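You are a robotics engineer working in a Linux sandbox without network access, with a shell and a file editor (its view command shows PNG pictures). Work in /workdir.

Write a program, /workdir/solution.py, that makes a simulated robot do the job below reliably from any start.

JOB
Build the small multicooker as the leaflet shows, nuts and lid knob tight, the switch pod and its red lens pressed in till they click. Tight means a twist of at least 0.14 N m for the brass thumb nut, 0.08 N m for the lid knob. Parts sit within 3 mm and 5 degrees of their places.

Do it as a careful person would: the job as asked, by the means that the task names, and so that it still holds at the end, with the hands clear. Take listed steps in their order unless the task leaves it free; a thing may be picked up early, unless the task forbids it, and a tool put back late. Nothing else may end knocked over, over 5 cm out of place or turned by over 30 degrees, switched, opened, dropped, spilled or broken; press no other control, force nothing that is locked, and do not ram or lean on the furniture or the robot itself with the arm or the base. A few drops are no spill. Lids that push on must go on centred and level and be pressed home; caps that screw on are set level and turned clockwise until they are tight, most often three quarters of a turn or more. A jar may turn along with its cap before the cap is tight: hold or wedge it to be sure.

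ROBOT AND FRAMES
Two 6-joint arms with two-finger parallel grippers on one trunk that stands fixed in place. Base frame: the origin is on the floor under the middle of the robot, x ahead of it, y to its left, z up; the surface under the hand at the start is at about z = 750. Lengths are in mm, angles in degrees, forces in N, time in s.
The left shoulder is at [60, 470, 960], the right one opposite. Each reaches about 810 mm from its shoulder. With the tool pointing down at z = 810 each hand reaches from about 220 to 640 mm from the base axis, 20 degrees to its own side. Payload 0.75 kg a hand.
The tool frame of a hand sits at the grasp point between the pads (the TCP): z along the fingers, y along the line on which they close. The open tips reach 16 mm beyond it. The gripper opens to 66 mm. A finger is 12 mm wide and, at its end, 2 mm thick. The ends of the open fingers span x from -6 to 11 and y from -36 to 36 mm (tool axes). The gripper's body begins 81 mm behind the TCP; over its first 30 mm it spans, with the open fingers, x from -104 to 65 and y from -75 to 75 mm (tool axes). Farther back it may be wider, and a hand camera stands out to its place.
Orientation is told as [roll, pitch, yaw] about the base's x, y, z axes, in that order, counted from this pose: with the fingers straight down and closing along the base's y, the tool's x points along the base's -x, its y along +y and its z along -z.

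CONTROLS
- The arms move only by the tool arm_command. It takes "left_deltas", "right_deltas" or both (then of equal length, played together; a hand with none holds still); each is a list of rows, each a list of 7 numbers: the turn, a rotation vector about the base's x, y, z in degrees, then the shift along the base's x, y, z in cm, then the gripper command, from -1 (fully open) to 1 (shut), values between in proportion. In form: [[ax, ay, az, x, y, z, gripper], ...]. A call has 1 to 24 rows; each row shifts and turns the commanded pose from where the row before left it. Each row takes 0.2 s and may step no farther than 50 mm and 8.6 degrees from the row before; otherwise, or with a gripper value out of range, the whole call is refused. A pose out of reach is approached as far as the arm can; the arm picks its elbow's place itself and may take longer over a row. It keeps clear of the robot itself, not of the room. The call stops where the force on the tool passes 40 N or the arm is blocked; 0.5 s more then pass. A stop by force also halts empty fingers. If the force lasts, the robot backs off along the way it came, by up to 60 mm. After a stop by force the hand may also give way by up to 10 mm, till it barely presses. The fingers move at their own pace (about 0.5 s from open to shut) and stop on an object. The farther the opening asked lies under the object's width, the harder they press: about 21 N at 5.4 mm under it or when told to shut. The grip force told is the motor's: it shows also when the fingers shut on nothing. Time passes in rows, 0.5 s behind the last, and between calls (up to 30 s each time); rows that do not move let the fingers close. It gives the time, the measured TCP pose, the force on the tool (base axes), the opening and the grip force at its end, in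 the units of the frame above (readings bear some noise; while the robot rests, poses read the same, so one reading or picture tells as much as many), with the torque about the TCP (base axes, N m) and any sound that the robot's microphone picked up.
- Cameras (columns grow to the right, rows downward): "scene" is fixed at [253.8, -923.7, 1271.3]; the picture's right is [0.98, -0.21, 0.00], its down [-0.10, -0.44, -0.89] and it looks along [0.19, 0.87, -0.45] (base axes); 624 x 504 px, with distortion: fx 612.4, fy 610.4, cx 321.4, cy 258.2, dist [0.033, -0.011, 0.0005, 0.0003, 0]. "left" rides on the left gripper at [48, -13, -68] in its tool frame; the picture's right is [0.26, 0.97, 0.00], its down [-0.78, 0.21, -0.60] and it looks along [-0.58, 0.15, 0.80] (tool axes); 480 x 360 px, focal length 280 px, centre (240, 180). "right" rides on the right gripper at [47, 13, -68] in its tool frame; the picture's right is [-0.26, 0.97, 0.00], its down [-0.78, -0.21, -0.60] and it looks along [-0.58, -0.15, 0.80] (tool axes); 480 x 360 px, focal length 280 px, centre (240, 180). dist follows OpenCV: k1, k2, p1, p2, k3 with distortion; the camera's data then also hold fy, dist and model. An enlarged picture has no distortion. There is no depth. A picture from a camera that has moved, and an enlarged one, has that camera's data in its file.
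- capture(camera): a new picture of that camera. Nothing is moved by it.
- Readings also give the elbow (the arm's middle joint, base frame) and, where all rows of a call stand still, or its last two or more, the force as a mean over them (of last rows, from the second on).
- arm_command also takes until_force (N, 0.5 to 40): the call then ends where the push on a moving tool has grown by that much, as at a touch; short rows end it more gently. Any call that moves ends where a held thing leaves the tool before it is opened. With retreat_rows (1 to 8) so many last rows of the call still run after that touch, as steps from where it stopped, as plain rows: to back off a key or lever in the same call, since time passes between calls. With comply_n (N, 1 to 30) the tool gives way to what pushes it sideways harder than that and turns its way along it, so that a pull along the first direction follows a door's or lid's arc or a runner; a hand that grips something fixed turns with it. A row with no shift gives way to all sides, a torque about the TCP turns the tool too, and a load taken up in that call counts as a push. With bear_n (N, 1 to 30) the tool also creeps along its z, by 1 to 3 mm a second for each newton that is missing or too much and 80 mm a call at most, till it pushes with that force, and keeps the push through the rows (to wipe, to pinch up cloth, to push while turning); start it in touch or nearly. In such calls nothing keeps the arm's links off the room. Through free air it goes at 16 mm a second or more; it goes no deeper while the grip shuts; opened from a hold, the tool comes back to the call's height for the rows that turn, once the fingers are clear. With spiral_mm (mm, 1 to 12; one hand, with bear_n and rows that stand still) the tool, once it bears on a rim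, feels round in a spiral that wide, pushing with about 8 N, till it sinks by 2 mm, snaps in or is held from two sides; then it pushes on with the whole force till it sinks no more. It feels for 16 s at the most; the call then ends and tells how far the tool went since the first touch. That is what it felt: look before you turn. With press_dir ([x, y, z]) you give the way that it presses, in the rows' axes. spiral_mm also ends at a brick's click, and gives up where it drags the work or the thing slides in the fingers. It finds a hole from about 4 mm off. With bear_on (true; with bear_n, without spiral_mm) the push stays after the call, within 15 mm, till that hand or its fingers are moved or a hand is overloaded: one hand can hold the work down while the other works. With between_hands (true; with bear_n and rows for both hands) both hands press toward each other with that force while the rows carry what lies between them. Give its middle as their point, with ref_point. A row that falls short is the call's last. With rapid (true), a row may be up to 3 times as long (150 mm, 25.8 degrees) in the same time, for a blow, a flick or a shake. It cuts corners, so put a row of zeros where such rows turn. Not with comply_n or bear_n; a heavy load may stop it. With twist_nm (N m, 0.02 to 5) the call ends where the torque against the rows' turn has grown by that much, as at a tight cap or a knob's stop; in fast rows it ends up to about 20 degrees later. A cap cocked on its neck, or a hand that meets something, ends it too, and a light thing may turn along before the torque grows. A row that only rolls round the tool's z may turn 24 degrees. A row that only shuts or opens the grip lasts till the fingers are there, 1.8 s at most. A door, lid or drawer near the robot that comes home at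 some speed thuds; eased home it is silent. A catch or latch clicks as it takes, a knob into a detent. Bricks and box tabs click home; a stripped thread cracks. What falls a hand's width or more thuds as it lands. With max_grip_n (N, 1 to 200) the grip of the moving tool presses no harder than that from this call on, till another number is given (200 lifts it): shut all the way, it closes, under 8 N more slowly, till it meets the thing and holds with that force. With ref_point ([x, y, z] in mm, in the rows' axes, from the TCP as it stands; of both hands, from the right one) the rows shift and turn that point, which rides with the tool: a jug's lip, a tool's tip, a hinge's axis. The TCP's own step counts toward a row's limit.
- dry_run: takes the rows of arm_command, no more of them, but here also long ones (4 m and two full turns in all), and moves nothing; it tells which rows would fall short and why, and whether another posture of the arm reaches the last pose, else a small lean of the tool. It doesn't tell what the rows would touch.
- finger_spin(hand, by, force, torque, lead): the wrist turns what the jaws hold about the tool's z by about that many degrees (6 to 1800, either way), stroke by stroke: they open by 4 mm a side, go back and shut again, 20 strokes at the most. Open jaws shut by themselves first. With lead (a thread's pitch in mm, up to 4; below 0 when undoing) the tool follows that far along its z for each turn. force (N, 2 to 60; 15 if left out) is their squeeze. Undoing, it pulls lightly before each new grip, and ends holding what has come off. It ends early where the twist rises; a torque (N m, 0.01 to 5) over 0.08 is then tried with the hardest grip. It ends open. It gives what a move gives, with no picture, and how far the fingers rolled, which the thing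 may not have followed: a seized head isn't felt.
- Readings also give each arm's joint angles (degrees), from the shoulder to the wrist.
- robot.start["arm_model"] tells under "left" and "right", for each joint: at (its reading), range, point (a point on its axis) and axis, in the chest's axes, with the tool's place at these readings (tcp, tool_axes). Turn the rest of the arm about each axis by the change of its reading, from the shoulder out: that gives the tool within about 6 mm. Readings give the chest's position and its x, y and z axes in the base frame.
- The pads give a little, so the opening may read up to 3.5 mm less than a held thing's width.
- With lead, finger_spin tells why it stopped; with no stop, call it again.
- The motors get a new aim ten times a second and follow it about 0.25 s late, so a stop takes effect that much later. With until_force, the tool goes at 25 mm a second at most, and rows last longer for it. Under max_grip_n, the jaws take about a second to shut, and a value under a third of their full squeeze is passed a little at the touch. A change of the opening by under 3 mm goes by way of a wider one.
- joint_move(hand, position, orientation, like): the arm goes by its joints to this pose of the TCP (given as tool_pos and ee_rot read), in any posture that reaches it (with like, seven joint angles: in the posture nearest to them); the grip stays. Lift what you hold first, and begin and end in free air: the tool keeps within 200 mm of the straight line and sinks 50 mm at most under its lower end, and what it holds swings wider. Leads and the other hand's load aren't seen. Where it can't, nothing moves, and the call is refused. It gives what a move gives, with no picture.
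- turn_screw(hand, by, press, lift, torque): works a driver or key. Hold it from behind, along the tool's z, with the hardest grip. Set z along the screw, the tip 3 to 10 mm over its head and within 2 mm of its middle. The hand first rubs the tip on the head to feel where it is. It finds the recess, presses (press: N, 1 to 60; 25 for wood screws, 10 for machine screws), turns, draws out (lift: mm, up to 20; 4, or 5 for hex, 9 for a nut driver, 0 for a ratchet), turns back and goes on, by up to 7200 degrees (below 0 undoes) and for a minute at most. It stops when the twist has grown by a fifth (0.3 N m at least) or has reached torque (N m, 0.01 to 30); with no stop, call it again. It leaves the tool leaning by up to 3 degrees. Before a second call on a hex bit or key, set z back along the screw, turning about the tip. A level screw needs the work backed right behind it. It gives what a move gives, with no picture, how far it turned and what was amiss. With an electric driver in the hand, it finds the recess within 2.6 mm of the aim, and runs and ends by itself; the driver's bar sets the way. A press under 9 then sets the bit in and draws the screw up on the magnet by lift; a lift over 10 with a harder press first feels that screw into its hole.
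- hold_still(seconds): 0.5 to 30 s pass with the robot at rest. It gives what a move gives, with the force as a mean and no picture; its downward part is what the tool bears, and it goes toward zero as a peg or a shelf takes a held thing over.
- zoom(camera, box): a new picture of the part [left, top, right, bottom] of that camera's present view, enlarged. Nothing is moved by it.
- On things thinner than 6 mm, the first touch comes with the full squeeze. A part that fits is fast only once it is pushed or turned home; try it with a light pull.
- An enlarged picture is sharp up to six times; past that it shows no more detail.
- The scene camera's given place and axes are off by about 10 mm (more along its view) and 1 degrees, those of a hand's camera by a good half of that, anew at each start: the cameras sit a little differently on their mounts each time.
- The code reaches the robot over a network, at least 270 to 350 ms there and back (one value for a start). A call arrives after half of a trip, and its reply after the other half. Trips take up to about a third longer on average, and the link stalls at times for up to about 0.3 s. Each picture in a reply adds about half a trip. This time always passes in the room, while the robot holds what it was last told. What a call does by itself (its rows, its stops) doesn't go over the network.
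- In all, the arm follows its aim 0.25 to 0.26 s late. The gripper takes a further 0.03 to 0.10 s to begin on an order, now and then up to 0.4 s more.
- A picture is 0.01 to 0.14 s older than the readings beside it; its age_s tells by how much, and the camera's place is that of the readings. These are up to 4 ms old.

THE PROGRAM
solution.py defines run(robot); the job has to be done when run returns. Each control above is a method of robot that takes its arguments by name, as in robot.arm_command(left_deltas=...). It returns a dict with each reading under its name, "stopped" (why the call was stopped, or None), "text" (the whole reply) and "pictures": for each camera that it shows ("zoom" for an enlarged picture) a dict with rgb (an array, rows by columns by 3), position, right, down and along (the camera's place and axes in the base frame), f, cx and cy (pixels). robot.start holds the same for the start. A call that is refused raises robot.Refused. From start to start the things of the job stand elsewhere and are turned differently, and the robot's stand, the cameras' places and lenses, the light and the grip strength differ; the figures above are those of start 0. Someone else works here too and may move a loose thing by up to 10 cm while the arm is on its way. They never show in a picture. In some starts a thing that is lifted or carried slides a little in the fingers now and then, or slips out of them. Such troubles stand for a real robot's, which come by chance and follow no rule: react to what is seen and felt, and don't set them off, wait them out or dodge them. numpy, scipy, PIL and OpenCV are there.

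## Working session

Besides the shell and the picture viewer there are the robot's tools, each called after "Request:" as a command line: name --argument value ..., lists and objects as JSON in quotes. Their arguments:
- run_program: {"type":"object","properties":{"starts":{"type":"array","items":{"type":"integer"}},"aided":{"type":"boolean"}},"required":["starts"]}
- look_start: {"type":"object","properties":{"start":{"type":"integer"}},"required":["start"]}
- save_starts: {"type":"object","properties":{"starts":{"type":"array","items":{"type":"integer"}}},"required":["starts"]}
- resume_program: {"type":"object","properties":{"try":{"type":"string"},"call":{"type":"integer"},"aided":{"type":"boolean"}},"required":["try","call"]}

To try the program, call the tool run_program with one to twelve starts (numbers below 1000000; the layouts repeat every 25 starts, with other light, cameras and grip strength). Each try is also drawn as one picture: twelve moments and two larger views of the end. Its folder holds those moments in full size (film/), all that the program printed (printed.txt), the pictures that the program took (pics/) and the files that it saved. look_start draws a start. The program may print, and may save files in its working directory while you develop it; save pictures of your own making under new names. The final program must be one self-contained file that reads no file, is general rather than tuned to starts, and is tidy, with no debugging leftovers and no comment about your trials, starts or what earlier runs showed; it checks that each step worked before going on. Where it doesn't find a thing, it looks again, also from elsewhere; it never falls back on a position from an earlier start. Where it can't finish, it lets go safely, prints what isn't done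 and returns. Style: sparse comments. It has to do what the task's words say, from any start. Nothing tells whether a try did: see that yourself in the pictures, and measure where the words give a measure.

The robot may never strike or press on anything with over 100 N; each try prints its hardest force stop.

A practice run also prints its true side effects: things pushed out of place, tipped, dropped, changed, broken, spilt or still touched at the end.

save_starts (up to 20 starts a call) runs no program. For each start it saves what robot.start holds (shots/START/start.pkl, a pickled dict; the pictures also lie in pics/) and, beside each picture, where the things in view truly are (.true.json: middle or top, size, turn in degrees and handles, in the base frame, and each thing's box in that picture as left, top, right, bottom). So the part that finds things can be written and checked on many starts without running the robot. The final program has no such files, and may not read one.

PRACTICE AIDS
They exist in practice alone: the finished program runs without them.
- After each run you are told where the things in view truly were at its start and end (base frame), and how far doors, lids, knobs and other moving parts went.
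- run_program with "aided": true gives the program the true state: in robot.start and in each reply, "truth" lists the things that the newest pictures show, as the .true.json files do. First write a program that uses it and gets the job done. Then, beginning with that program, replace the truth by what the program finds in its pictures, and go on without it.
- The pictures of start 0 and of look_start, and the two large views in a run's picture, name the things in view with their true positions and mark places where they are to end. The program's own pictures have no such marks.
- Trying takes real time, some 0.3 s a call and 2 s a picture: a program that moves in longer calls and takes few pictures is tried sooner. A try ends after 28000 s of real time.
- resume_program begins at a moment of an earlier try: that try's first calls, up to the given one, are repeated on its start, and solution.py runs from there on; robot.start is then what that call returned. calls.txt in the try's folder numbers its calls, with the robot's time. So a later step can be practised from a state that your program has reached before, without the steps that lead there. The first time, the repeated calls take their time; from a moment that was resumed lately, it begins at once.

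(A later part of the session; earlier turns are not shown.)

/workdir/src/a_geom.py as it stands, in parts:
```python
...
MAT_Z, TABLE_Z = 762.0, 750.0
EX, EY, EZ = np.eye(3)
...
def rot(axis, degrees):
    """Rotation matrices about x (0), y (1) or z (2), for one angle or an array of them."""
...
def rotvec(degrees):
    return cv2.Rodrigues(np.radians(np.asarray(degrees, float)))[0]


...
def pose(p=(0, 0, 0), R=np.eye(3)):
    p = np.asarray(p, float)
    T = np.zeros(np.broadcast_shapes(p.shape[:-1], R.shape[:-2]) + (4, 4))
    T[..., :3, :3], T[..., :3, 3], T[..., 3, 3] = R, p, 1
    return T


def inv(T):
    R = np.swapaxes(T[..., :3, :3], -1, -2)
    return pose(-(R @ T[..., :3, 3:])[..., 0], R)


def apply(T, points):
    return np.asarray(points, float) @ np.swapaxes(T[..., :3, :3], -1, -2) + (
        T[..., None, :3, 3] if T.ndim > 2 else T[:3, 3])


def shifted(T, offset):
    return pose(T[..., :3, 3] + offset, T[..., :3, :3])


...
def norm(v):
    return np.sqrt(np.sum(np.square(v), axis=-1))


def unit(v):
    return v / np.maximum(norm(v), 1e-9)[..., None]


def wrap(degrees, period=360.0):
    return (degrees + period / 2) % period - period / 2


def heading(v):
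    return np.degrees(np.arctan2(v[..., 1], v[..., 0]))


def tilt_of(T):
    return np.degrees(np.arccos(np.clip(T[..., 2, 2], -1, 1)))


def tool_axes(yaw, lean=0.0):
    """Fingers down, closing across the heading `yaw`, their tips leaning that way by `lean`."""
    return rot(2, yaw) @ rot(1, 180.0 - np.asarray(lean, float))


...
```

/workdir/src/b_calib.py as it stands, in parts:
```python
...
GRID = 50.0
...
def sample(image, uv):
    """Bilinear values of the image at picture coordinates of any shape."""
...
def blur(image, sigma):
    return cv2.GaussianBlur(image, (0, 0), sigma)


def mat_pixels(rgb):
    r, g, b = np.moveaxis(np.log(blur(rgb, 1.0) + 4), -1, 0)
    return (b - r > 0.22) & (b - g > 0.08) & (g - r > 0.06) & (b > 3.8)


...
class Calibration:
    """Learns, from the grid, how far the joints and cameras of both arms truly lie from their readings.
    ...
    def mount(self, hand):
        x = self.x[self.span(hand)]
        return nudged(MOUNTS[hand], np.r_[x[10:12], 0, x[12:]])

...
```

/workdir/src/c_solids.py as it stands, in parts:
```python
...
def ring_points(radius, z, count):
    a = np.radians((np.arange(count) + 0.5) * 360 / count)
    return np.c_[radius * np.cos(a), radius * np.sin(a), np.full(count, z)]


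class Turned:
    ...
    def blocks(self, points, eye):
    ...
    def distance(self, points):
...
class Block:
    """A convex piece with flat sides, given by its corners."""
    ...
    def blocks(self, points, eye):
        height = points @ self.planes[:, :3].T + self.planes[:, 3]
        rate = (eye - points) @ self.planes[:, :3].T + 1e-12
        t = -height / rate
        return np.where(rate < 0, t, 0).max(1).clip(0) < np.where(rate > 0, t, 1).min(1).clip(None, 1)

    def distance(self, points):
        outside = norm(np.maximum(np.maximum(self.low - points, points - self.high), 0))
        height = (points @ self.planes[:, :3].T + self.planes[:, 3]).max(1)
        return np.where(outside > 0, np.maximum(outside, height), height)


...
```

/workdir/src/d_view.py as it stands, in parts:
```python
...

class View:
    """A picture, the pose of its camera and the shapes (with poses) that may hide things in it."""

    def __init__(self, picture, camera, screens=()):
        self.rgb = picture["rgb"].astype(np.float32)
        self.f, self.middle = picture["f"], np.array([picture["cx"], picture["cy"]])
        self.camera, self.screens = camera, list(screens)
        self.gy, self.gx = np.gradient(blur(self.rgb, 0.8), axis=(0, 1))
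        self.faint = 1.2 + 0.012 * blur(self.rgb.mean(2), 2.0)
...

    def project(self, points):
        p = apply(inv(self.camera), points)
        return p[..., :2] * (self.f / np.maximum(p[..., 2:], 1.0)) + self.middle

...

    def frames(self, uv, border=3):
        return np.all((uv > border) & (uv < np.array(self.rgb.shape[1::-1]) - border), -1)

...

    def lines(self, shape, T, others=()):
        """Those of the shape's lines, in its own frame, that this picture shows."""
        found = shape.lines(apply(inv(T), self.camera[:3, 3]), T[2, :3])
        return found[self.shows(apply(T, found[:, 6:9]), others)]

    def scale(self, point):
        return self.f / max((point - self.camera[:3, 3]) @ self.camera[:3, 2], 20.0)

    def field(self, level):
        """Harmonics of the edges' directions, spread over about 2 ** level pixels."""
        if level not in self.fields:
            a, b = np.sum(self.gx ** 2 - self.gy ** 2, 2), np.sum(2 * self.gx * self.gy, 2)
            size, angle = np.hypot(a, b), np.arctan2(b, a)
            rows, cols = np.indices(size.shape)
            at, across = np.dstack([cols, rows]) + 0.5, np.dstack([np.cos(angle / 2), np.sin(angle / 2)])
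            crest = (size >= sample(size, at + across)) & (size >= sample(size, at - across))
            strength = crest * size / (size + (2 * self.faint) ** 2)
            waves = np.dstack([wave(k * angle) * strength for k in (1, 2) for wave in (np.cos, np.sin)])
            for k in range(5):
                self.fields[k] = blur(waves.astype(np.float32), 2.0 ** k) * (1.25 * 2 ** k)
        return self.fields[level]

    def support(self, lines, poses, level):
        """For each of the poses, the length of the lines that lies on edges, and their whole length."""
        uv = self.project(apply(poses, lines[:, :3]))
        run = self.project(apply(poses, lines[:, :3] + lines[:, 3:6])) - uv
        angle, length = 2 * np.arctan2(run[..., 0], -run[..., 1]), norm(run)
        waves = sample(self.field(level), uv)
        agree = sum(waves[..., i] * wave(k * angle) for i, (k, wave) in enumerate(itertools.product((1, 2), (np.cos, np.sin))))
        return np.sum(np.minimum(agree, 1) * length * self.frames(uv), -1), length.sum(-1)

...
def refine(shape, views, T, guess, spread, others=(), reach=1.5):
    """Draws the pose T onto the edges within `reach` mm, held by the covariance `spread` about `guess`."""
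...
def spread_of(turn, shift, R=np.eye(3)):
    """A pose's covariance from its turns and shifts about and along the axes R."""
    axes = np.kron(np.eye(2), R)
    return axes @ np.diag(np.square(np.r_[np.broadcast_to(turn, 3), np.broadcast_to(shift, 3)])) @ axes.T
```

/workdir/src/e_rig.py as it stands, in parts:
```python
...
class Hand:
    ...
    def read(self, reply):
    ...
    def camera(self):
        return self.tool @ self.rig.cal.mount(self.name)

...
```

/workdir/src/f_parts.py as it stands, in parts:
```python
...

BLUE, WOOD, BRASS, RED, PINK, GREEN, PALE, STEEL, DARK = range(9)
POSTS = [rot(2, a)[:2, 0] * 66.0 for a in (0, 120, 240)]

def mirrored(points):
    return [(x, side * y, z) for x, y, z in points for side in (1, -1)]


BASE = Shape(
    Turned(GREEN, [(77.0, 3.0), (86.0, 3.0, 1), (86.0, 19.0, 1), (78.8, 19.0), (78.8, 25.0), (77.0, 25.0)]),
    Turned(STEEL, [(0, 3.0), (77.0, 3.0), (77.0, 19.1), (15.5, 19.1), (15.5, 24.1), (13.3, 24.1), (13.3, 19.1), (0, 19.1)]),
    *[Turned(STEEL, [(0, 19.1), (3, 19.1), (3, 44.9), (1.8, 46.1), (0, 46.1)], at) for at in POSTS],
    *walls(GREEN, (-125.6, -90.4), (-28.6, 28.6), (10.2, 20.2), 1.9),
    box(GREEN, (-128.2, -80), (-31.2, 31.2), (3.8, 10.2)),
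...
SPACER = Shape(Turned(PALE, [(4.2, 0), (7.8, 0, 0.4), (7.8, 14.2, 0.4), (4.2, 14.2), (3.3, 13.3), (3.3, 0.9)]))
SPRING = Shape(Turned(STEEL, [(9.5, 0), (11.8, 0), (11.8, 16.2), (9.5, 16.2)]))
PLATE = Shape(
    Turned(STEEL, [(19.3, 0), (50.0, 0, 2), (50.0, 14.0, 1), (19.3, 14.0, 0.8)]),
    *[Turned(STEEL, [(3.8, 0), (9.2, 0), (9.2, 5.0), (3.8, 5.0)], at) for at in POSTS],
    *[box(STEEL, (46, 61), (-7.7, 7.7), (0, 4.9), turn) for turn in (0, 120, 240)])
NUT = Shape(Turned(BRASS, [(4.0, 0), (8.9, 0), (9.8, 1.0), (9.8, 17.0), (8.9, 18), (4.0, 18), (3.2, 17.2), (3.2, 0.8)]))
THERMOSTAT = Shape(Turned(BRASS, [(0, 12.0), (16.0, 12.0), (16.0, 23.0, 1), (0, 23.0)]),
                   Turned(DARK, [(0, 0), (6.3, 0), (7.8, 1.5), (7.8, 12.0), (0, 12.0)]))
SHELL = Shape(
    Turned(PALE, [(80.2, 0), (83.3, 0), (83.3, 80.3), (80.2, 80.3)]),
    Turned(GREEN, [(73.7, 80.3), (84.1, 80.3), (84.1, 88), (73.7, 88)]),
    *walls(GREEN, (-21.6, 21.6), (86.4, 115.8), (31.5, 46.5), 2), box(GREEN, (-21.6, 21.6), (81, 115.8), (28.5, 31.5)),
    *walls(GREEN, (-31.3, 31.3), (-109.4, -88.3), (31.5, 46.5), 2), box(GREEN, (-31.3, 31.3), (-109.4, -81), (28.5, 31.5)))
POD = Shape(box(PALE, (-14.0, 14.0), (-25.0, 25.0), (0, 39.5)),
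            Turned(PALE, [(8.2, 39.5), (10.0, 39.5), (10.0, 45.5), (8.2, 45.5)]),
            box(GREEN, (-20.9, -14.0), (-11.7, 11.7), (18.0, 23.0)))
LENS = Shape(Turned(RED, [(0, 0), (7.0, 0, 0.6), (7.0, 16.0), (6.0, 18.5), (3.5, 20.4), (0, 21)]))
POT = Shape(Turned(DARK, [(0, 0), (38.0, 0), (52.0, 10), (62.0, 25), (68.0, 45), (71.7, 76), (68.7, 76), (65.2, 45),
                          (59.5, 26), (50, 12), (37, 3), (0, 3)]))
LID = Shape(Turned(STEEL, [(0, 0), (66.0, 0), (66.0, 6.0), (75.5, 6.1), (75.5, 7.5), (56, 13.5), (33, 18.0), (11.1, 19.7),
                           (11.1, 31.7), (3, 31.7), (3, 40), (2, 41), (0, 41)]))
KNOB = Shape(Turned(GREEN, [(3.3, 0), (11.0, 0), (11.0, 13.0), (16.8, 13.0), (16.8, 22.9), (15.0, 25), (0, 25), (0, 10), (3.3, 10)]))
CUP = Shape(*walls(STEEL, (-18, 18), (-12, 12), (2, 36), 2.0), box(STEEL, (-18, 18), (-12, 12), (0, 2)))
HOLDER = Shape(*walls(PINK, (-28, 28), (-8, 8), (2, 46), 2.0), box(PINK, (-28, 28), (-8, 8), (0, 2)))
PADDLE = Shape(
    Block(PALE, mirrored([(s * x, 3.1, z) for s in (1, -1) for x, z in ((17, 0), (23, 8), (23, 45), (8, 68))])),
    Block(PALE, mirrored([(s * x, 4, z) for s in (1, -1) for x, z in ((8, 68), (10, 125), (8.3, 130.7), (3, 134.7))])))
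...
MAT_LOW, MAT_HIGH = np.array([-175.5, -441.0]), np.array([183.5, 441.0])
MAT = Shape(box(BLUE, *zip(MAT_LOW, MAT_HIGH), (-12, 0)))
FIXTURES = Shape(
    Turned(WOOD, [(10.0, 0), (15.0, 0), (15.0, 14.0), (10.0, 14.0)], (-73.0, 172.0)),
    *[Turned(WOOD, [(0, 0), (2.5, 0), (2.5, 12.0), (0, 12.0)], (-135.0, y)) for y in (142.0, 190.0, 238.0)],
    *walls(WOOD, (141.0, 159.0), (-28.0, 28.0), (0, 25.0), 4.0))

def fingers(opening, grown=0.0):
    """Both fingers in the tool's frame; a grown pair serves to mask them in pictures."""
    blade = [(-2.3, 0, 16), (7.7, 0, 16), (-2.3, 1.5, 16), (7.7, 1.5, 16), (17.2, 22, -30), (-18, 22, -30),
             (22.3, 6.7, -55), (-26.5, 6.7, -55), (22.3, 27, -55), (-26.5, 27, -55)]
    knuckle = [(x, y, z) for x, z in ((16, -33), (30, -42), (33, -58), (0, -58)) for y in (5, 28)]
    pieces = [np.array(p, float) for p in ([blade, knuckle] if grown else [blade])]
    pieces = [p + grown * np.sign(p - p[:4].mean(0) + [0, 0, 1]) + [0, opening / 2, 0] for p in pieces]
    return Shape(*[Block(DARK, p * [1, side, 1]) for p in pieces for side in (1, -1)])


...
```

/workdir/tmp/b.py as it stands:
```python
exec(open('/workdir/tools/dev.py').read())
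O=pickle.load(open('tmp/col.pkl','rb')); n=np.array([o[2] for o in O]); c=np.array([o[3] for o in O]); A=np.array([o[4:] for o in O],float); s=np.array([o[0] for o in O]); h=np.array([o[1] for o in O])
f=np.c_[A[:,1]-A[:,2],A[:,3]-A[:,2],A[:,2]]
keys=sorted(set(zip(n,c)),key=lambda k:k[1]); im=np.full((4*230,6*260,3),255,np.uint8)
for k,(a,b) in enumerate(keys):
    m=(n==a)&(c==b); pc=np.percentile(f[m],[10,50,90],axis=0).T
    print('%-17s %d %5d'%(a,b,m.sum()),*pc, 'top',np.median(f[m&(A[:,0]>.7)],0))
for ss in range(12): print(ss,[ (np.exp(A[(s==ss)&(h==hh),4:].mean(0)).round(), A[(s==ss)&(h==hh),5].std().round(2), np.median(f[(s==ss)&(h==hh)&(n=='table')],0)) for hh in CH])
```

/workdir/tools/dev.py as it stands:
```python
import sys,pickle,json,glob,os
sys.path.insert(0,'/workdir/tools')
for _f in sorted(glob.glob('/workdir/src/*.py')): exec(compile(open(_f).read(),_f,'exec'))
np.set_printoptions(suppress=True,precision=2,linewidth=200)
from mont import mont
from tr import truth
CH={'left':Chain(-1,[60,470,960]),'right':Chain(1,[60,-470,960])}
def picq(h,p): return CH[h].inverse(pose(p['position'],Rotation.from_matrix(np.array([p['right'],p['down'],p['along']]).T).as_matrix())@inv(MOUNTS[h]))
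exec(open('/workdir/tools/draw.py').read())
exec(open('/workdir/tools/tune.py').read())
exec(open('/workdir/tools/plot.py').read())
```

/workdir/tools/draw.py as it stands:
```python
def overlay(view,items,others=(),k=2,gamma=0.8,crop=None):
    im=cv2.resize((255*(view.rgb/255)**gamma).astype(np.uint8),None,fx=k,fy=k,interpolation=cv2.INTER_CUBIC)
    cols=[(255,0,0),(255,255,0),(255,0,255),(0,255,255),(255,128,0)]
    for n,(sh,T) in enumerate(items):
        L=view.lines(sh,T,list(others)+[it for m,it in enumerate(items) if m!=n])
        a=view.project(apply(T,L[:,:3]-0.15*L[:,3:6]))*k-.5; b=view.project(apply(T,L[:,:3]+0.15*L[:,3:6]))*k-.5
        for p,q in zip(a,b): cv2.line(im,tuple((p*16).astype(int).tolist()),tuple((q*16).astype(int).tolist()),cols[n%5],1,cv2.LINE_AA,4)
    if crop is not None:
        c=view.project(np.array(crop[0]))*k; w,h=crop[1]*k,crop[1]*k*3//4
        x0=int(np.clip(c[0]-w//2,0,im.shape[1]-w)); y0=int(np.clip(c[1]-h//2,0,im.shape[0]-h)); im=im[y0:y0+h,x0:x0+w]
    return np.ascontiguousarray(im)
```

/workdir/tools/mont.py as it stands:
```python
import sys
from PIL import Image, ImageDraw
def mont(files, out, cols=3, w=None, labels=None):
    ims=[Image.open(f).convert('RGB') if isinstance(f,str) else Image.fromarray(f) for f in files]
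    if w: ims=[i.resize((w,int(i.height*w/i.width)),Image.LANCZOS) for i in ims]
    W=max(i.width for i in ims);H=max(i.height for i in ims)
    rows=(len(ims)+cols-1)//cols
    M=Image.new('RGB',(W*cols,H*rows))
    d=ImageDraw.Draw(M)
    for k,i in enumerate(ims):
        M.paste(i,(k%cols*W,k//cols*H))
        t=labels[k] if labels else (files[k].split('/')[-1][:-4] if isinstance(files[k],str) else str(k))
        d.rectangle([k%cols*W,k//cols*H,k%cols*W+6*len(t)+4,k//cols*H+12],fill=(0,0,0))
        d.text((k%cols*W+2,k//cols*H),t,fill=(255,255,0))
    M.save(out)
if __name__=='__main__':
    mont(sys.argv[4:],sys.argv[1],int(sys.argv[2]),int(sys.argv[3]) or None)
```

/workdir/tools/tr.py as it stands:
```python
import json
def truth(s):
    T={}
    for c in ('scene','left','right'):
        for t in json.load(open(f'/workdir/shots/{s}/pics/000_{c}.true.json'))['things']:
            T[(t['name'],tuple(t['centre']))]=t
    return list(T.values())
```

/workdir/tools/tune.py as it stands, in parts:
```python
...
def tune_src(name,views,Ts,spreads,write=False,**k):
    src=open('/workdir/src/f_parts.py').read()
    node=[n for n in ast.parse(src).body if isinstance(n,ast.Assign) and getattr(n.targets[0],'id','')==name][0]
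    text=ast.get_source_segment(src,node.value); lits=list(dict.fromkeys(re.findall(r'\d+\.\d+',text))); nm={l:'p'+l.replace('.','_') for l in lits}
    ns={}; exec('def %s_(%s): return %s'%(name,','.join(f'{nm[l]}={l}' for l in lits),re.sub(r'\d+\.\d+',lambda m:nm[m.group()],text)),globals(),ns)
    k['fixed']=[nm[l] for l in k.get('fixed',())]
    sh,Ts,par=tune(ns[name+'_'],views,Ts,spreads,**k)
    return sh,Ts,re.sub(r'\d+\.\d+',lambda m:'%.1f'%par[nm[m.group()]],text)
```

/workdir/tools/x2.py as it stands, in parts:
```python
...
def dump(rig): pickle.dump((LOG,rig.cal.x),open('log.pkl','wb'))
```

```bash
cd /workdir
python - <<'E'
s=open('src/d_view.py').read()
a=s.index('class View:'); b=s.index('    def project(self')
s=s[:a]+'''BLUE, WOOD, BRASS, RED, PINK, GREEN, PALE, STEEL, DARK, TABLE = range(10)
# For each colour, against the mat's: log(r/g), log(b/g) and log(g), then their spreads.
TINTS = np.array([
    (0, 0, -0.2, 0.035, 0.035, 0.4), (0.38, -0.48, 0, 0.07, 0.11, 0.5), (0.4, -0.95, 0, 0.13, 0.24, 0.7),
    (1.1, -0.24, -0.6, 0.25, 0.14, 0.6), (0.56, -0.11, -0.3, 0.15, 0.06, 0.7), (-0.1, -0.28, 0.1, 0.11, 0.06, 0.7),
    (0.21, -0.22, 0.4, 0.05, 0.045, 0.5), (0.19, -0.18, 0.1, 0.045, 0.035, 0.7), (0.24, -0.2, -0.8, 0.08, 0.06, 0.45),
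    (0.275, -0.265, 0, 0.025, 0.028, 0.2)], np.float32)


class View:
    """A picture and the pose of its camera; `white` is the mat's colour as that camera sees it."""

    def __init__(self, picture, camera, white=None):
        self.rgb, self.camera, self.white = picture["rgb"], camera, white
        self.f, self.middle = picture["f"], np.array([picture["cx"], picture["cy"]])
        smooth = blur(self.rgb.astype(np.float32), 0.8)
        self.gy, self.gx = np.gradient(smooth, axis=(0, 1))
        self.faint = 1.2 + 0.012 * blur(smooth.mean(2), 2.0)
        self.free = cv2.copyMakeBorder(np.ones(np.array(self.faint.shape) - 6, np.uint8), 3, 3, 3, 3, cv2.BORDER_CONSTANT)
        self.fields, self.colours = {}, None

    def cover(self, points, mask=None):
        """Marks the outline of the points as hidden."""
        hull = cv2.convexHull(np.clip(self.project(points) - 0.5, -2e4, 2e4).round().astype(np.int32))
        cv2.fillConvexPoly(self.free if mask is None else mask, hull, 0)

    def likeness(self, colour, uv):
        """How much more the picture looks like this colour at these places than like the mat or the table."""
        if self.colours is None:
            r, g, b = np.moveaxis(np.log(cv2.pyrDown(self.rgb) + np.float32(4)) - np.float32(self.white), -1, 0)
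            odds = [np.exp(-0.5 * sum(((v - t[k]) / t[k + 3]) ** 2 for k, v in enumerate((r - g, b - g, g)))) for t in TINTS]
            self.colours = [(255 * o / (o + (k != BLUE) * 2 * (odds[BLUE] + odds[TABLE]) + 0.06)).astype(np.uint8)
                            for k, o in enumerate(odds)]
        return sample(self.colours[colour], uv / 2 + 0.25) / 255.0

'''+s[b:]
a=s.index('    def frames(self'); b=s.index('    def lines(self')
s=s[:a]+'''    def frames(self, uv):
        return sample(self.free, uv) > 0

    def shows(self, points, others=()):
        shown = self.frames(self.project(points))
        for shape, T in others:
            back = inv(T)
            eye, index = apply(back, self.camera[:3, 3]), np.nonzero(shown)[0]
            shown[index] = ~shape.blocks(apply(back, points[index]), eye)
        return shown

'''+s[b:]
s=s.replace('''            for k in range(5):
                self.fields[k] = blur(waves.astype(np.float32), 2.0 ** k) * (1.25 * 2 ** k)
''','''            for k in range(5):
                waves = cv2.pyrDown(waves) if k > 1 else waves.astype(np.float32)
                self.fields[k] = blur(waves, (1.0, 2.0, 1.9, 1.9, 1.9)[k]) * (1.25 * 2 ** k)
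''')
s=s.replace("waves = sample(self.field(level), uv)","waves = sample(self.field(level), (uv - 0.5) / 2 ** max(level - 1, 0) + 0.5)")
open('src/d_view.py','w').write(s)

s=open('src/f_parts.py').read()
s=s.replace("BLUE, WOOD, BRASS, RED, PINK, GREEN, PALE, STEEL, DARK = range(9)\n","")
s=s[:s.index('def fingers(')]+'''# ---------------------------------------------------------------- the hand, in the tool's frame

TIP = np.array([2.7, 0, 16.0])
BLADE = np.array([(-2.3, 0, 16), (7.7, 0, 16), (-2.3, 1.5, 16), (7.7, 1.5, 16), (17.2, 22, -30), (-18, 22, -30),
                  (22.3, 6.7, -55), (-26.5, 6.7, -55), (22.3, 27, -55), (-26.5, 27, -55)])
KNUCKLE = np.array([(x, y, z) for x, z in ((16, -33), (30, -42), (33, -58), (0, -58)) for y in (5, 28)], float)


def finger_corners(opening, grown=0.0, pieces=(BLADE, KNUCKLE)):
    return [(p + grown * np.sign(p - p[:4].mean(0) + EZ) + EY * opening / 2) * [1, side, 1]
            for p in pieces for side in (1, -1)]


def finger_balls():
    balls = []
    for z in (15, 12, 8, 3, -4, -13, -25, -38, -52, -66):
        back = 16 - z
        radius = min(0.8 + 0.17 * back, 11)
        low, high = -2.3 - 0.34 * min(back, 70) + radius, 7.7 + 0.21 * back + 8 * (z < -30) - radius
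        balls += [(x, s * (0.095 * back + radius), z, radius + 0.06 * back) for x in np.linspace(low, high, 3) for s in (1, -1)]
    return np.array(balls)


FINGER_BALLS = finger_balls()
BODY_BALLS = np.array(
    [(-2, y, -88, 30) for y in range(-56, 57, 28)] + [(51, y, -79, 19) for y in (-13, 13)]
    + [(30, 0, -88, 24), (-5, 0, -120, 40), (-3, 0, -160, 38), (0, 0, -200, 40)]
    + [(x, y, z, 22) for x, z in ((-98, -111), (-77, -121), (-52, -124)) for y in (-11, 11)], float)


def hand_balls(opening):
    """Balls (x, y, z, radius) that cover the hand with some room to spare."""
    return np.r_[FINGER_BALLS + np.sign(FINGER_BALLS) * [0, opening / 2, 0, 0], BODY_BALLS]


# ---------------------------------------------------------------- how parts rest and are held

class Grip:
    """The tool's pose in a part's frame, the width between the fingers there and what speaks against it."""

    def __init__(self, T, width, cost):
        self.T, self.width, self.cost = T, width, cost


LEANS = np.arange(-90, 90.1, 7.5)


def pinches(point, width, yaws=(0,), leans=LEANS, beyond=3.0, cost=0.0, frame=np.eye(3)):
    """Grips whose finger tips reach `beyond` the point."""
    return [Grip(pose(point - R @ (TIP - beyond * EZ), R), width, cost)
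            for yaw in yaws for lean in leans for R in [frame @ tool_axes(yaw, lean)]]


def rim_pinches(radius, z, width, beyond, slope=0.0, around=360):
    """Grips across a rim, their tips sloping inward by `slope`."""
    return [grip for a in range(0, around, 15) for grip in pinches(
        rot(2, a) @ [radius, 0, z], width, (90, 270), np.arange(-45, 61, 7.5), beyond, frame=rot(2, a) @ rot(1, slope))]


def end_pinches(height):
    return pinches(EZ * height / 2, height, leans=(0,), cost=2.0, frame=rot(0, 90))


class Kind:
    """A sort of part: its shape, the poses in which it looks alike, the ways it can rest and be held."""

    def __init__(self, name, shape, turns, grips, rests=(), reversible=False):
        self.name, self.shape, self.turns, self.reversible = name, shape, turns, reversible
        self.round = turns == 24
        self.alike = pose((0, 0, 0), rot(2, np.arange(turns) * 360 / turns))
        if reversible:
            self.alike = np.r_[self.alike, self.alike @ pose(2 * EZ * shape.centre, rot(0, 180))]
        self.rests = [np.eye(3)] + list(rests)
        balls = np.array([np.c_[apply(g.T, b[:, :3]), b[:, 3]] for g in grips for b in [hand_balls(g.width + 7)]])
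        room = shape.distance(balls[..., :3].reshape(-1, 3), 45).reshape(balls.shape[:2]) - balls[..., 3]
        self.grips = [g for g, r in zip(grips, room.min(1)) if r > 0]
        self.hull = shape.points[ConvexHull(shape.points).vertices]

    def headings(self, rest, step):
        """The turns about the vertical that make it look different when it rests in this way."""
        if abs(rest[2, 2]) > 0.99:
            return [0.0] if self.round else np.arange(0, 360 / self.turns, step)
        return np.arange(0, 180 if self.reversible else 360, step)


LYING, ON_EDGE, UPENDED = rot(0, 90), rot(1, 90), rot(0, 180)
QUARTERS = (0, 90, 180, 270)
KINDS = {kind.name: kind for kind in (
    Kind("base", BASE, 1, pinches([-108, 0, 15.0], 57.2, (0, 180), np.arange(-30, 46, 7.5), 1.5)),
    Kind("shell", SHELL, 1, rim_pinches(78.9, 82, 10.4, 14, -1.5)),
    Kind("pot", POT, 24, rim_pinches(69.4, 69, 3.0, 5, 12, 15), [UPENDED]),
    Kind("lid", LID, 24, pinches([0, 0, 26.5], 22.2)),
    Kind("plate", PLATE, 3, rim_pinches(34.6, 9, 30.7, 3.5, around=120)),
    Kind("paddle", PADDLE, 2, pinches([0, 0, 118.0], 8, beyond=6) + pinches([0, 0, 118.0], 19.5, (90,), beyond=5, cost=0.5)
         + pinches([0, 0, 118.0], 20.5, (68, 112), beyond=7, cost=3), [LYING]),
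    Kind("holder", HOLDER, 2, pinches([0, 0, 38.0], 16, beyond=4) + pinches([0, 0, 36.0], 56, (90,), beyond=4)
         + pinches([0, 0, 25.0], 56, (90,), cost=1), [LYING, ON_EDGE, UPENDED]),
    Kind("pod", POD, 1, pinches([0, 0, 30.0], 50, (0, 180), beyond=5) + pinches([0, 0, 34.0], 28, (90, 270), beyond=5, cost=0.5),
         [ON_EDGE.T, LYING, LYING.T, ON_EDGE]),
    Kind("cup", CUP, 2, pinches([0, 0, 28.0], 24, beyond=4) + pinches([0, 0, 28.0], 36, (90,), beyond=4)
         + pinches([0, 0, 20.0], 24, cost=1) + pinches([0, 0, 20.0], 36, (90,), cost=1), [LYING, ON_EDGE, UPENDED]),
    Kind("knob", KNOB, 24, pinches([0, 0, 18.0], 33.6, leans=np.arange(-180, 180, 7.5)), [UPENDED, LYING, rot(0, 66)]),
    Kind("thermostat", THERMOSTAT, 24, pinches([0, 0, 19.0], 32, beyond=2.5)
         + pinches([0, 0, 17.5], 32, leans=np.arange(-180, 180, 7.5), cost=1), [UPENDED, rot(0, 53), LYING]),
    Kind("nut", NUT, 24, pinches([0, 0, 13.0], 19.6) + pinches([0, 0, 9.0], 19.6, cost=1) + end_pinches(18), [LYING], True),
    Kind("lens", LENS, 24, pinches([0, 0, 14.0], 14, beyond=2.5) + pinches([0, 0, 10.0], 14, leans=np.arange(-180, 180, 7.5), cost=1),
         [LYING]),
    Kind("spring", SPRING, 24, pinches([0, 0, 11.0], 23.6) + pinches([0, 0, 12.5], 23.6, beyond=2, cost=0.5)
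         + end_pinches(16.2), [LYING], True),
    Kind("spacer", SPACER, 24, pinches([0, 0, 8.0], 15.6, beyond=2.5) + end_pinches(14.2), [LYING], True))}
COUNTS = {name: 3 if name in ("nut", "spacer") else 1 for name in KINDS}
'''
open('src/f_parts.py','w').write(s)
E
cat > src/g_world.py <<'E'


# ---------------------------------------------------------------- what is where

class Thing:
    """A part and its pose, which is None while it is lost."""

    def __init__(self, kind, T=None):
        self.kind, self.shape, self.T = kind, kind.shape, T
        self.built = False

    @property
    def middle(self):
        return apply(self.T, self.shape.centre)


class World:
    """The mat, the fixtures and the parts."""

    def __init__(self, origin):
        self.origin = origin
        self.things = [Thing(kind) for kind in KINDS.values() for _ in range(COUNTS[kind.name])]
        self.fixed = [(MAT, pose(origin)), (FIXTURES, pose(origin))]
        self.leaflet = None

    def all(self, name):
        return [thing for thing in self.things if thing.kind.name == name]

    def solids(self, skip=()):
        return self.fixed[1:] + [(t.shape, t.T) for t in self.things if t.T is not None and t not in skip]

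    def inset(self, points):
        """How far inside the mat's edge the points lie."""
        p = np.asarray(points)[..., :2] - self.origin[:2]
        return np.minimum(p - MAT_LOW, MAT_HIGH - p).min(-1)

    def floor(self, points):
        return np.where(self.inset(points) > 0, MAT_Z, TABLE_Z)

    def spots(self, pitch):
        """Points all over that part of the table on which things may lie."""
        xs, ys = np.meshgrid(np.arange(-212, 250, pitch), np.arange(-580, 581, pitch), indexing="ij")
        points = np.stack([xs, ys, 0 * xs], -1) + self.origin
        points[..., 2] = self.floor(points)
        return points

    def laid(self, kind, R, xy):
        """The pose in which a part with the axes R rests with its middle over xy."""
        T = pose(np.r_[xy[:2], 0] - R @ kind.shape.centre, R)
        points = apply(T, kind.shape.points)
        return shifted(T, EZ * np.max(self.floor(points) - points[:, 2]))

    def fence_leaflet(self):
        """Keeps the hands out of the place behind the parts where the leaflet leans."""
        points = np.vstack([apply(t.T, t.kind.hull) for t in self.things if t.T is not None]) - self.origin
        front = max(208, points[np.abs(points[:, 1]) < 280, 0].max(initial=0) + 8)
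        corners = mirrored([(front, 300, -12), (front + 115, 300, 260), (front + 400, 300, 260), (front + 400, 300, -12)])
        self.leaflet = Block(PALE, corners + self.origin)

    def room(self, balls, skip=(), extra=(), within=12.0):
        """The room that each ball has, counted up to `within`."""
        p, r = balls[..., :3].reshape(-1, 3), balls[..., 3].ravel()
        shoulder = np.hypot(p[:, 0] - 60, np.abs(p[:, 1]) - 470)
        found = np.minimum.reduce([r + within, p[:, 2] - TABLE_Z, np.maximum(p[:, 0] - 140, p[:, 2] - 860),
                                   np.maximum(shoulder - 105, p[:, 2] - 1000)])
        if self.leaflet:
            found = np.minimum(found, self.leaflet.distance(p))
        for shape, T in self.fixed[:1] + self.solids(skip) + list(extra):
            near = np.nonzero(norm(p - apply(T, shape.centre)) < shape.radius + found)[0]
            if len(near):
                found[near] = shape.distance(apply(inv(T), p[near]), found[near])
        return (found - r).reshape(balls.shape[:-1])


# ---------------------------------------------------------------- finding things in pictures

def find_mat(views, lines_at):
    """The origin of the mat: that crossing of its grid which puts its edges where they show."""
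    share = np.linspace(0.03, 0.97, 24)[:, None]
    corners = np.array([MAT_LOW, (MAT_HIGH[0], MAT_LOW[1]), MAT_HIGH, (MAT_LOW[0], MAT_HIGH[1])])
    edge = np.vstack([a + share * (b - a) for a, b in zip(corners, np.roll(corners, -1, 0))])
    inward = np.repeat([(0, 1), (-1, 0), (0, -1), (1, 0)], len(share), 0)
    origins = np.array(list(itertools.product(range(5, 15), range(-6, 7)))) * GRID + lines_at - [3.8, 8.9]
    score = np.zeros(len(origins))
    for view, side in itertools.product(views, (1, -1)):
        xy = origins[:, None] + edge + side * 20 * inward
        uv = view.project(np.dstack([xy, np.full(xy.shape[:2], MAT_Z)]))
        score += side * np.sum((view.likeness(BLUE, uv) - 0.4) * view.frames(uv), 1)
    return np.r_[origins[score.argmax()], MAT_Z]


def colour_share(shape, T, views, others=()):
    """How well the colours in the pictures agree with the shape at T."""
    pick = np.arange(0, len(shape.skin), len(shape.skin) // 150 + 1)
    points, normals = apply(T, shape.skin[pick, :3] + 0.4 * shape.skin[pick, 3:]), shape.skin[pick, 3:] @ T[:3, :3].T
    total, weights = 0.0, 1e-6
    for view in views:
        weight = np.maximum(np.sum(unit(view.camera[:3, 3] - points) * normals, 1), 0)
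        weight *= view.shows(points, [(shape, T)] + list(others))
        for colour in set(shape.colours[pick]):
            total += np.sum(view.likeness(colour, view.project(points)) * weight * (shape.colours[pick] == colour))
        weights += weight.sum()
    return total / weights


def proposals(world, kind, views, others, near, within):
    """Places, the likeliest first, where the pictures show the colours of this kind of part."""
    shape = kind.shape
    pitch = np.clip(shape.radius / 4, 4, 10)
    spots = world.spots(pitch)
    wanted = norm(spots - near)[..., None] < within if near is not None else np.ones(spots.shape[:2] + (1,), bool)
    spots, best = spots[wanted[..., 0]], np.full(wanted.shape[:2], -1.0)
    masks = [view.free.copy() for view in views]
    for (view, mask), (other, T) in itertools.product(zip(views, masks), others):
        for piece in other.pieces:
            view.cover(apply(T, piece.edges[::3, :3]), mask)
    for rest in kind.rests[:2]:
        top = np.nonzero((shape.skin[:, 3:] @ rest[2] > 0.3) & ~shape.blocks(shape.skin[:, :3] + 0.3 * shape.skin[:, 3:], 2000 * rest[2]))[0]
        top = top[np.linspace(0, len(top) - 1, int(np.clip(shape.radius / 2, 6, 30))).astype(int)]
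        lowest = (kind.hull @ rest[2]).min()
        inner = (shape.skin[top, :3] - shape.centre * EZ) @ rest.T
        inner[:, 2] = shape.skin[top, :3] @ rest[2] - lowest
        inner = (rot(2, 137.5 * np.arange(len(top)) - heading(inner)) @ inner[..., None])[..., 0]
        outer = ring_points(norm(inner[:, :2]).max() + 0.6 * inner[:, 2].max() + 5, inner[:, 2].mean(), 6)
        colours = np.r_[shape.colours[top], np.full(6, np.bincount(shape.colours[top]).argmax())]
        signs = np.r_[np.full(len(top), 1 / len(top)), np.full(6, -0.6 / 6)]
        total, weights = np.zeros(len(spots)), np.zeros(len(spots))
        for view, mask in zip(views, masks):
            seen = np.nonzero(sample(mask, view.project(spots + EZ * inner[:, 2].mean())))[0]
            uv = view.project(spots[seen, None] + np.r_[inner, outer])
            free = sample(mask, uv)
            value = sum((view.likeness(c, uv[:, colours == c]) * free[:, colours == c]) @ signs[colours == c] for c in set(colours))
            weight = (view.f / norm(spots[seen] - view.camera[:3, 3])) ** 2
            total[seen] += weight * value
            weights[seen] += weight * (free[:, :len(top)].mean(1))
        best[wanted[..., 0]] = np.maximum(best[wanted[..., 0]], total / (weights + 0.3))
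    peaks = (best >= cv2.dilate(best, np.ones((7, 7)))) & (best > 0.12)
    return world.spots(pitch)[peaks][np.argsort(-best[peaks])]


def best_views(views, point, radius, others, count=3):
    points = point + np.r_[ring_points(0.7 * radius, 0, 8), [EZ * radius / 2]]
    worth = np.array([view.shows(points, others).mean() * view.scale(point) ** 0.7 for view in views])
    return [views[k] for k in np.argsort(-worth)[:count] if worth[k] > 0.3 * worth.max()]


def search(world, kind, views, spot, others):
    """The best fit of this kind of part about the spot, however it rests there, and its merit."""
    shape = kind.shape
    others = [(s, T) for s, T in others if norm(apply(T, shape.centre) - spot) < s.radius + shape.radius + 120]
    views = best_views(views, spot + EZ * shape.centre / 2, shape.radius, others)
    if not views:
        return 0.0, None
    pitch = np.clip(shape.radius / 8, 2, 4.5)
    offsets = np.array(list(itertools.product(*[np.arange(-4, 5) * pitch] * 2, [0])))
    downhill = unit(np.array([world.inset(spot - e) - world.inset(spot + e) for e in np.eye(3)]))
    steepest = np.degrees(np.arctan(1.2 * (MAT_Z - TABLE_Z) / norm(kind.hull[:, :2]).max()))
    tilts = np.linspace(0, min(steepest, 30), 3 if steepest > 12 else 2) if abs(world.inset(spot)) < 0.8 * shape.radius else [0.0]
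    tries = []
    for (k, rest), tilt in itertools.product(enumerate(kind.rests), tilts):
        for yaw in kind.headings(rest, 15 if shape.radius < 50 else 10) if k < 2 or not tilt else ():
            T = world.laid(kind, rotvec(tilt * np.cross(EZ, downhill)) @ rot(2, yaw) @ rest, spot)
            if not tilt:
                T = shifted(T, EZ * (world.floor(spot) - apply(T, kind.hull)[:, 2].min()))
            poses, on, whole = shifted(T, offsets), 0.0, 20.0
            for view in views[:2]:
                lines = view.lines(shape, T)
                level = int(np.clip(np.round(np.log2(0.6 * pitch * view.scale(spot))), 0, 4))
                stride = len(lines) // 120 + 1
                a, b = view.support(lines[::stride], poses, level)
                on, whole = on + a * stride, whole + b * stride
            tries.append((np.max(on / whole), k, tilt, poses[np.argmax(on / whole)]))
    tries.sort(key=lambda t: -t[0])
    leaders = {t[1:3]: t for t in tries[::-1]}
    found = []
    for _, k, tilt, T in (sorted(leaders.values(), key=lambda t: -t[0])[:3] + tries[1:3]):
        sway = 4.0 if tilt else 1.5 if kind.name == "paddle" else 0.4
        fit = refine(shape, views, T, T, about(spread_of([sway, sway, 8], [5, 5, 2 if tilt else 0.6]), T, shape), others, 1.6 * pitch)
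        merit = fit.share * np.sqrt(colour_share(shape, fit.T, views, others)) * fit.length / (fit.length + 30)
        found.append((merit * (0.97 if k else 1) * (0.95 if tilt else 1), fit))
    return max(found, key=lambda f: f[0])


def about(spread, T, shape):
    """The covariance of the pose T from one whose turns are about the shape's middle."""
    lever = np.eye(6)
    lever[3:, :3] = np.radians(np.cross(np.eye(3), T[:3, 3] - apply(T, shape.centre))).T
    return lever @ spread @ lever.T


def detect(world, thing, views, near=None, within=0.0, tries=5):
    """Looks for a part in the pictures, away from the other parts; returns its merit and pose."""
    others, best = world.solids([thing]), (0.0, None)
    for spot in proposals(world, thing.kind, views, others, near, within)[:tries]:
        merit, fit = search(world, thing.kind, views, spot, others)
        if merit > best[0]:
            points = apply(fit.T, thing.shape.points[::7])
            inside = [s.distance(apply(inv(T), points), 0).min() for s, T in others]
            if min(inside) > -4 or thing.kind.name == "paddle":
                best = merit, fit.T
        if best[0] > 0.45:
            break
    return best
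E
cat > tools/sv.py <<'E'
TN={'ceramic spacer':'spacer','coil spring':'spring','heating plate':'plate','round thermostat':'thermostat','cooker shell':'shell','small black pot':'pot','steel lid':'lid','drip cup':'cup','paddle holder':'holder','rice paddle':'paddle','brass thumb nut':'nut','switch pod':'pod','pilot lens':'lens','lid knob':'knob','cooker base':'base'}
def load_sv(s):
    L,X,P=pickle.load(open(f'/workdir/tmp/sv{s}.pkl','rb')); cal=Calibration(CH); cal.x=X; cal.P=P
    white={h:np.median(np.log(np.vstack([e['pic']['rgb'][mat_pixels(e['pic']['rgb'].astype(np.float32))] for e in L if e['h']==h])+4.),0) for h in CH}
    V=[]
    for e in L:
        C=e['T'] if e['T'] is not None else cal.camera(e['h'],e['q'])[0]
        v=View(e['pic'],C,white[e['h']]); V.append(v)
        for p in finger_corners(66,3): v.cover(apply(C@inv(cal.mount(e['h'])),p))
    return V,cal
E
echo "exec(open('/workdir/tools/sv.py').read())" >> tools/dev.py
cat > tmp/c.py <<'E'
import time; t0=time.time()
exec(open('/workdir/tools/dev.py').read())
print('load',time.time()-t0,{k:len(v.grips) for k,v in KINDS.items()})
for s in map(int,sys.argv[1:]):
    V,cal=load_sv(s); W=World(find_mat(V,cal.x[30:])); print('start',s,'origin',W.origin); TR=truth(s); t00=time.time()
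    for t in W.things:
        t0=time.time(); m,T=detect(W,t,V); t.T=T if m>.2 else None
        c=[u for u in TR if TN.get(u['name'])==t.kind.name]
        if T is None: print('  %-10s none'%t.kind.name,[u['centre'] for u in c]); continue
        mid=apply(T,t.shape.centre); u=min(c,key=lambda u:norm(mid-u['centre'])) if c else None
        print('  %-10s %.2f'%(t.kind.name,m),mid.round(),'tilt %.0f'%tilt_of(T),'%.1fs'%(time.time()-t0),*(((mid-u['centre']).round(1),u['tilt'],'yaw %.0f'%wrap(heading(T[:3,0])-u['yaw']-90,360/t.kind.turns) if not t.kind.round else '') if u else ()))
    print('time',time.time()-t00); pickle.dump((W.origin,[t.T for t in W.things]),open(f'tmp/w{s}.pkl','wb'))
E
python tmp/c.py 0 3
```

```text
load 5.049631357192993 {'base': 21, 'shell': 624, 'pot': 28, 'lid': 19, 'plate': 146, 'paddle': 100, 'holder': 75, 'pod': 100, 'cup': 100, 'knob': 48, 'thermostat': 73, 'nut': 51, 'lens': 73, 'spring': 51, 'spacer': 26}
start 0 origin [449.12  30.38 762.  ]
  base       0.52 [428.  30. 786.] tilt 1 3.7s
  shell      0.36 [541. 334. 804.] tilt 1 11.2s [ 6.2  2.1 -2.2] 0 yaw -0
  pot        0.44 [ 561. -160.  799.] tilt 1 2.4s [ 3.9  0.4 -1.1] 0 
  lid        0.70 [ 341. -390.  783.] tilt 0 0.3s [4.1 0.2 1.4] 0 
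  plate      0.31 [336. 392. 767.] tilt 1 4.7s [-12.2  12.3  -1.9] 0 yaw -17
  paddle     0.53 [598.  30. 831.] tilt 2 2.9s [4.6 0.9 1.8] 1 yaw -90
  holder     0.50 [ 617. -385.  785.] tilt 0 4.7s [3.7 0.2 0.2] 0 yaw 0
  pod        0.48 [ 600. -303.  784.] tilt 1 3.8s [ 4.   1.2 -0.7] 0 yaw -0
  cup        0.58 [ 598. -438.  769.] tilt 89 3.0s [4.  0.5 1. ] 0 yaw 35
  knob       0.50 [ 294. -156.  775.] tilt 0 2.6s
  thermostat 0.54 [391. 153. 774.] tilt 0 5.0s [ 3.8  0.2 -0.3] 0 
  nut        0.58 [292.  22. 771.] tilt 0 2.0s [ 3.8  0.4 -0.4] 0 
  nut        0.51 [434. -95. 771.] tilt 0 1.9s [3.7 0.3 0.1] 0 
  nut        0.52 [ 410. -258.  771.] tilt 0 1.9s [3.7 0.3 0.2] 0 
  lens       0.46 [250.  46. 760.] tilt 0 1.3s
  spring     0.57 [499. 175. 770.] tilt 0 1.8s [3.8 0.4 0. ] 0 
  spacer     0.55 [594. 161. 769.] tilt 0 2.4s [3.6 0.3 0.1] 0 
  spacer     0.59 [304. 142. 769.] tilt 0 2.7s [ 3.9  0.4 -0.2] 0 
  spacer     0.59 [340. 174. 769.] tilt 0 2.2s [ 3.9  0.2 -0.1] 0 
time 60.629324436187744
start 3 origin [447.48  29.74 762.  ]
  base       0.58 [426.  30. 786.] tilt 0 3.8s
  shell      0.37 [529. 322. 805.] tilt 2 17.0s [ 3.  -0.4 -1.1] 0 yaw 0
  pot        0.53 [ 590. -204.  799.] tilt 1 1.3s [ 1.8  0.3 -0.6] 0 
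  lid        0.76 [ 357. -326.  783.] tilt 1 0.5s [ 2.5 -0.5  1.5] 0 
  plate      0.71 [325. 393. 768.] tilt 0 1.5s [ 1.8 -1.  -1.1] 0 yaw 0
  paddle     0.54 [596.  29. 830.] tilt 2 2.9s [3.3 0.3 1.4] 1 yaw -88
  holder     0.49 [569. -49. 784.] tilt 1 2.0s [ 2.4 -0.5 -0.7] 0 yaw -2
  pod        0.51 [ 612. -426.  781.] tilt 22 6.4s [ 1.7 -0.5  0. ] 22 yaw 0
  cup        0.57 [ 434. -180.  780.] tilt 90 3.4s [ 2.  -0.1  0.3] 0 yaw 70
  knob       0.50 [277.  57. 774.] tilt 0 2.3s
  thermostat 0.53 [652. 148. 761.] tilt 0 1.9s [ 2.  -0.  -0.6] 0 
  nut        0.47 [ 247. -167.  760.] tilt 90 1.4s [2.  0.3 0.1] 90 
  nut        0.60 [259.   8. 759.] tilt 0 1.8s [ 2.2 -0.3 -0.2] 0 
  nut        0.60 [ 348. -199.  771.] tilt 0 1.8s [ 2.2 -0.2  0. ] 0 
  lens       0.54 [ 623. -322.  772.] tilt 0 3.2s
  spring     0.46 [478. 379. 773.] tilt 89 3.0s [235.3 111.2  15.1] 0 
  spacer     0.56 [588. 153. 769.] tilt 0 1.8s [ 2.1 -0.4 -0.3] 0 
  spacer     0.62 [352. 273. 769.] tilt 1 1.8s [ 2.2 -0.3 -0.1] 0 
  spacer     0.51 [263. 158. 757.] tilt 0 1.6s [ 2.3 -0.5  0.1] 0 
time 59.30494666099548
```

```bash
cd /workdir && python -m cProfile -s cumtime tmp/c.py 0 2>&1 | grep -A32 "Ordered by" | cut -c1-150; cat > tmp/d.py <<'E'
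exec(open('/workdir/tools/dev.py').read())
ims=[]
for s,p,n in ((0,(340,385,770),'plate'),(3,(245,268,758),'spring'),(0,(598,-438,769),'cup'),(0,(541,334,804),'shell')):
    V,cal=load_sv(s); o,Ts=pickle.load(open(f'tmp/w{s}.pkl','rb')); W=World(o)
    for t,T in zip(W.things,Ts): t.T=T
    t=W.all(n)[0]; vs=best_views(V,np.array(p,float),t.shape.radius,W.solids([t])); print(len(vs))
    row=[cv2.resize(overlay(v,[(t.shape,t.T)],k=3,crop=(p,int(t.shape.radius*2.5+50))),(400,300),interpolation=cv2.INTER_AREA) for v in vs]; ims.append(np.hstack(row+[np.zeros((300,400,3),np.uint8)]*(3-len(row))))
cv2.imwrite('tmp/m.png',np.vstack(ims)[...,::-1])
E
python tmp/d.py
```

```text
   Ordered by: cumulative time

   ncalls  tottime  percall  cumtime  percall filename:lineno(function)
    405/1    0.017    0.000   73.373   73.373 {built-in method builtins.exec}
        1    0.002    0.002   73.373   73.373 c.py:1(<module>)
       19    0.006    0.000   66.427    3.496 g_world.py:191(detect)
       35    0.374    0.011   55.146    1.576 g_world.py:147(search)
     3624    0.270    0.000   23.941    0.007 d_view.py:62(lines)
     3624    2.447    0.001   19.507    0.005 c_solids.py:178(lines)
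      144    1.063    0.007   17.541    0.122 d_view.py:126(refine)
     2421    1.084    0.000   17.519    0.007 d_view.py:85(support)
     8749    3.211    0.000   13.131    0.002 c_solids.py:168(blocks)
    27178    5.103    0.000   11.581    0.000 d_view.py:40(project)
       19    1.415    0.074   11.197    0.589 g_world.py:106(proposals)
    72938    8.001    0.000    8.496    0.000 a_geom.py:47(apply)
    15026    0.889    0.000    7.270    0.000 b_calib.py:10(sample)
    82175    5.200    0.000    6.867    0.000 _index_tricks_impl.py:344(__getitem__)
     1203    1.750    0.001    6.188    0.005 d_view.py:94(probe)
   175183    5.983    0.000    5.983    0.000 {method 'reduce' of 'numpy.ufunc' objects}
   122230    0.671    0.000    5.668    0.000 fromnumeric.py:2338(sum)
     4515    0.233    0.000    5.419    0.001 d_view.py:54(shows)
     3037    0.191    0.000    5.393    0.002 {built-in method builtins.sum}
   125218    0.874    0.000    4.993    0.000 fromnumeric.py:69(_wrapreduction)
     6172    3.565    0.001    4.624    0.001 c_solids.py:68(blocks)
     5173    1.432    0.000    4.390    0.001 c_solids.py:55(limbs)
    15026    4.248    0.000    4.248    0.000 {remap}
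       57    0.007    0.000    4.239    0.074 __init__.py:1(<module>)
        1    0.002    0.002    4.060    4.060 f_parts.py:1(<module>)
    31690    0.731    0.000    3.254    0.000 a_geom.py:68(norm)
    12105    3.202    0.000    3.202    0.000 d_view.py:91(<genexpr>)
    14010    1.878    0.000    3.069    0.000 c_solids.py:118(blocks)
    37407    0.913    0.000    2.858    0.000 a_geom.py:42(inv)
       38    0.766    0.020    2.734    0.072 c_solids.py:93(__init__)
2
2
3
3
```

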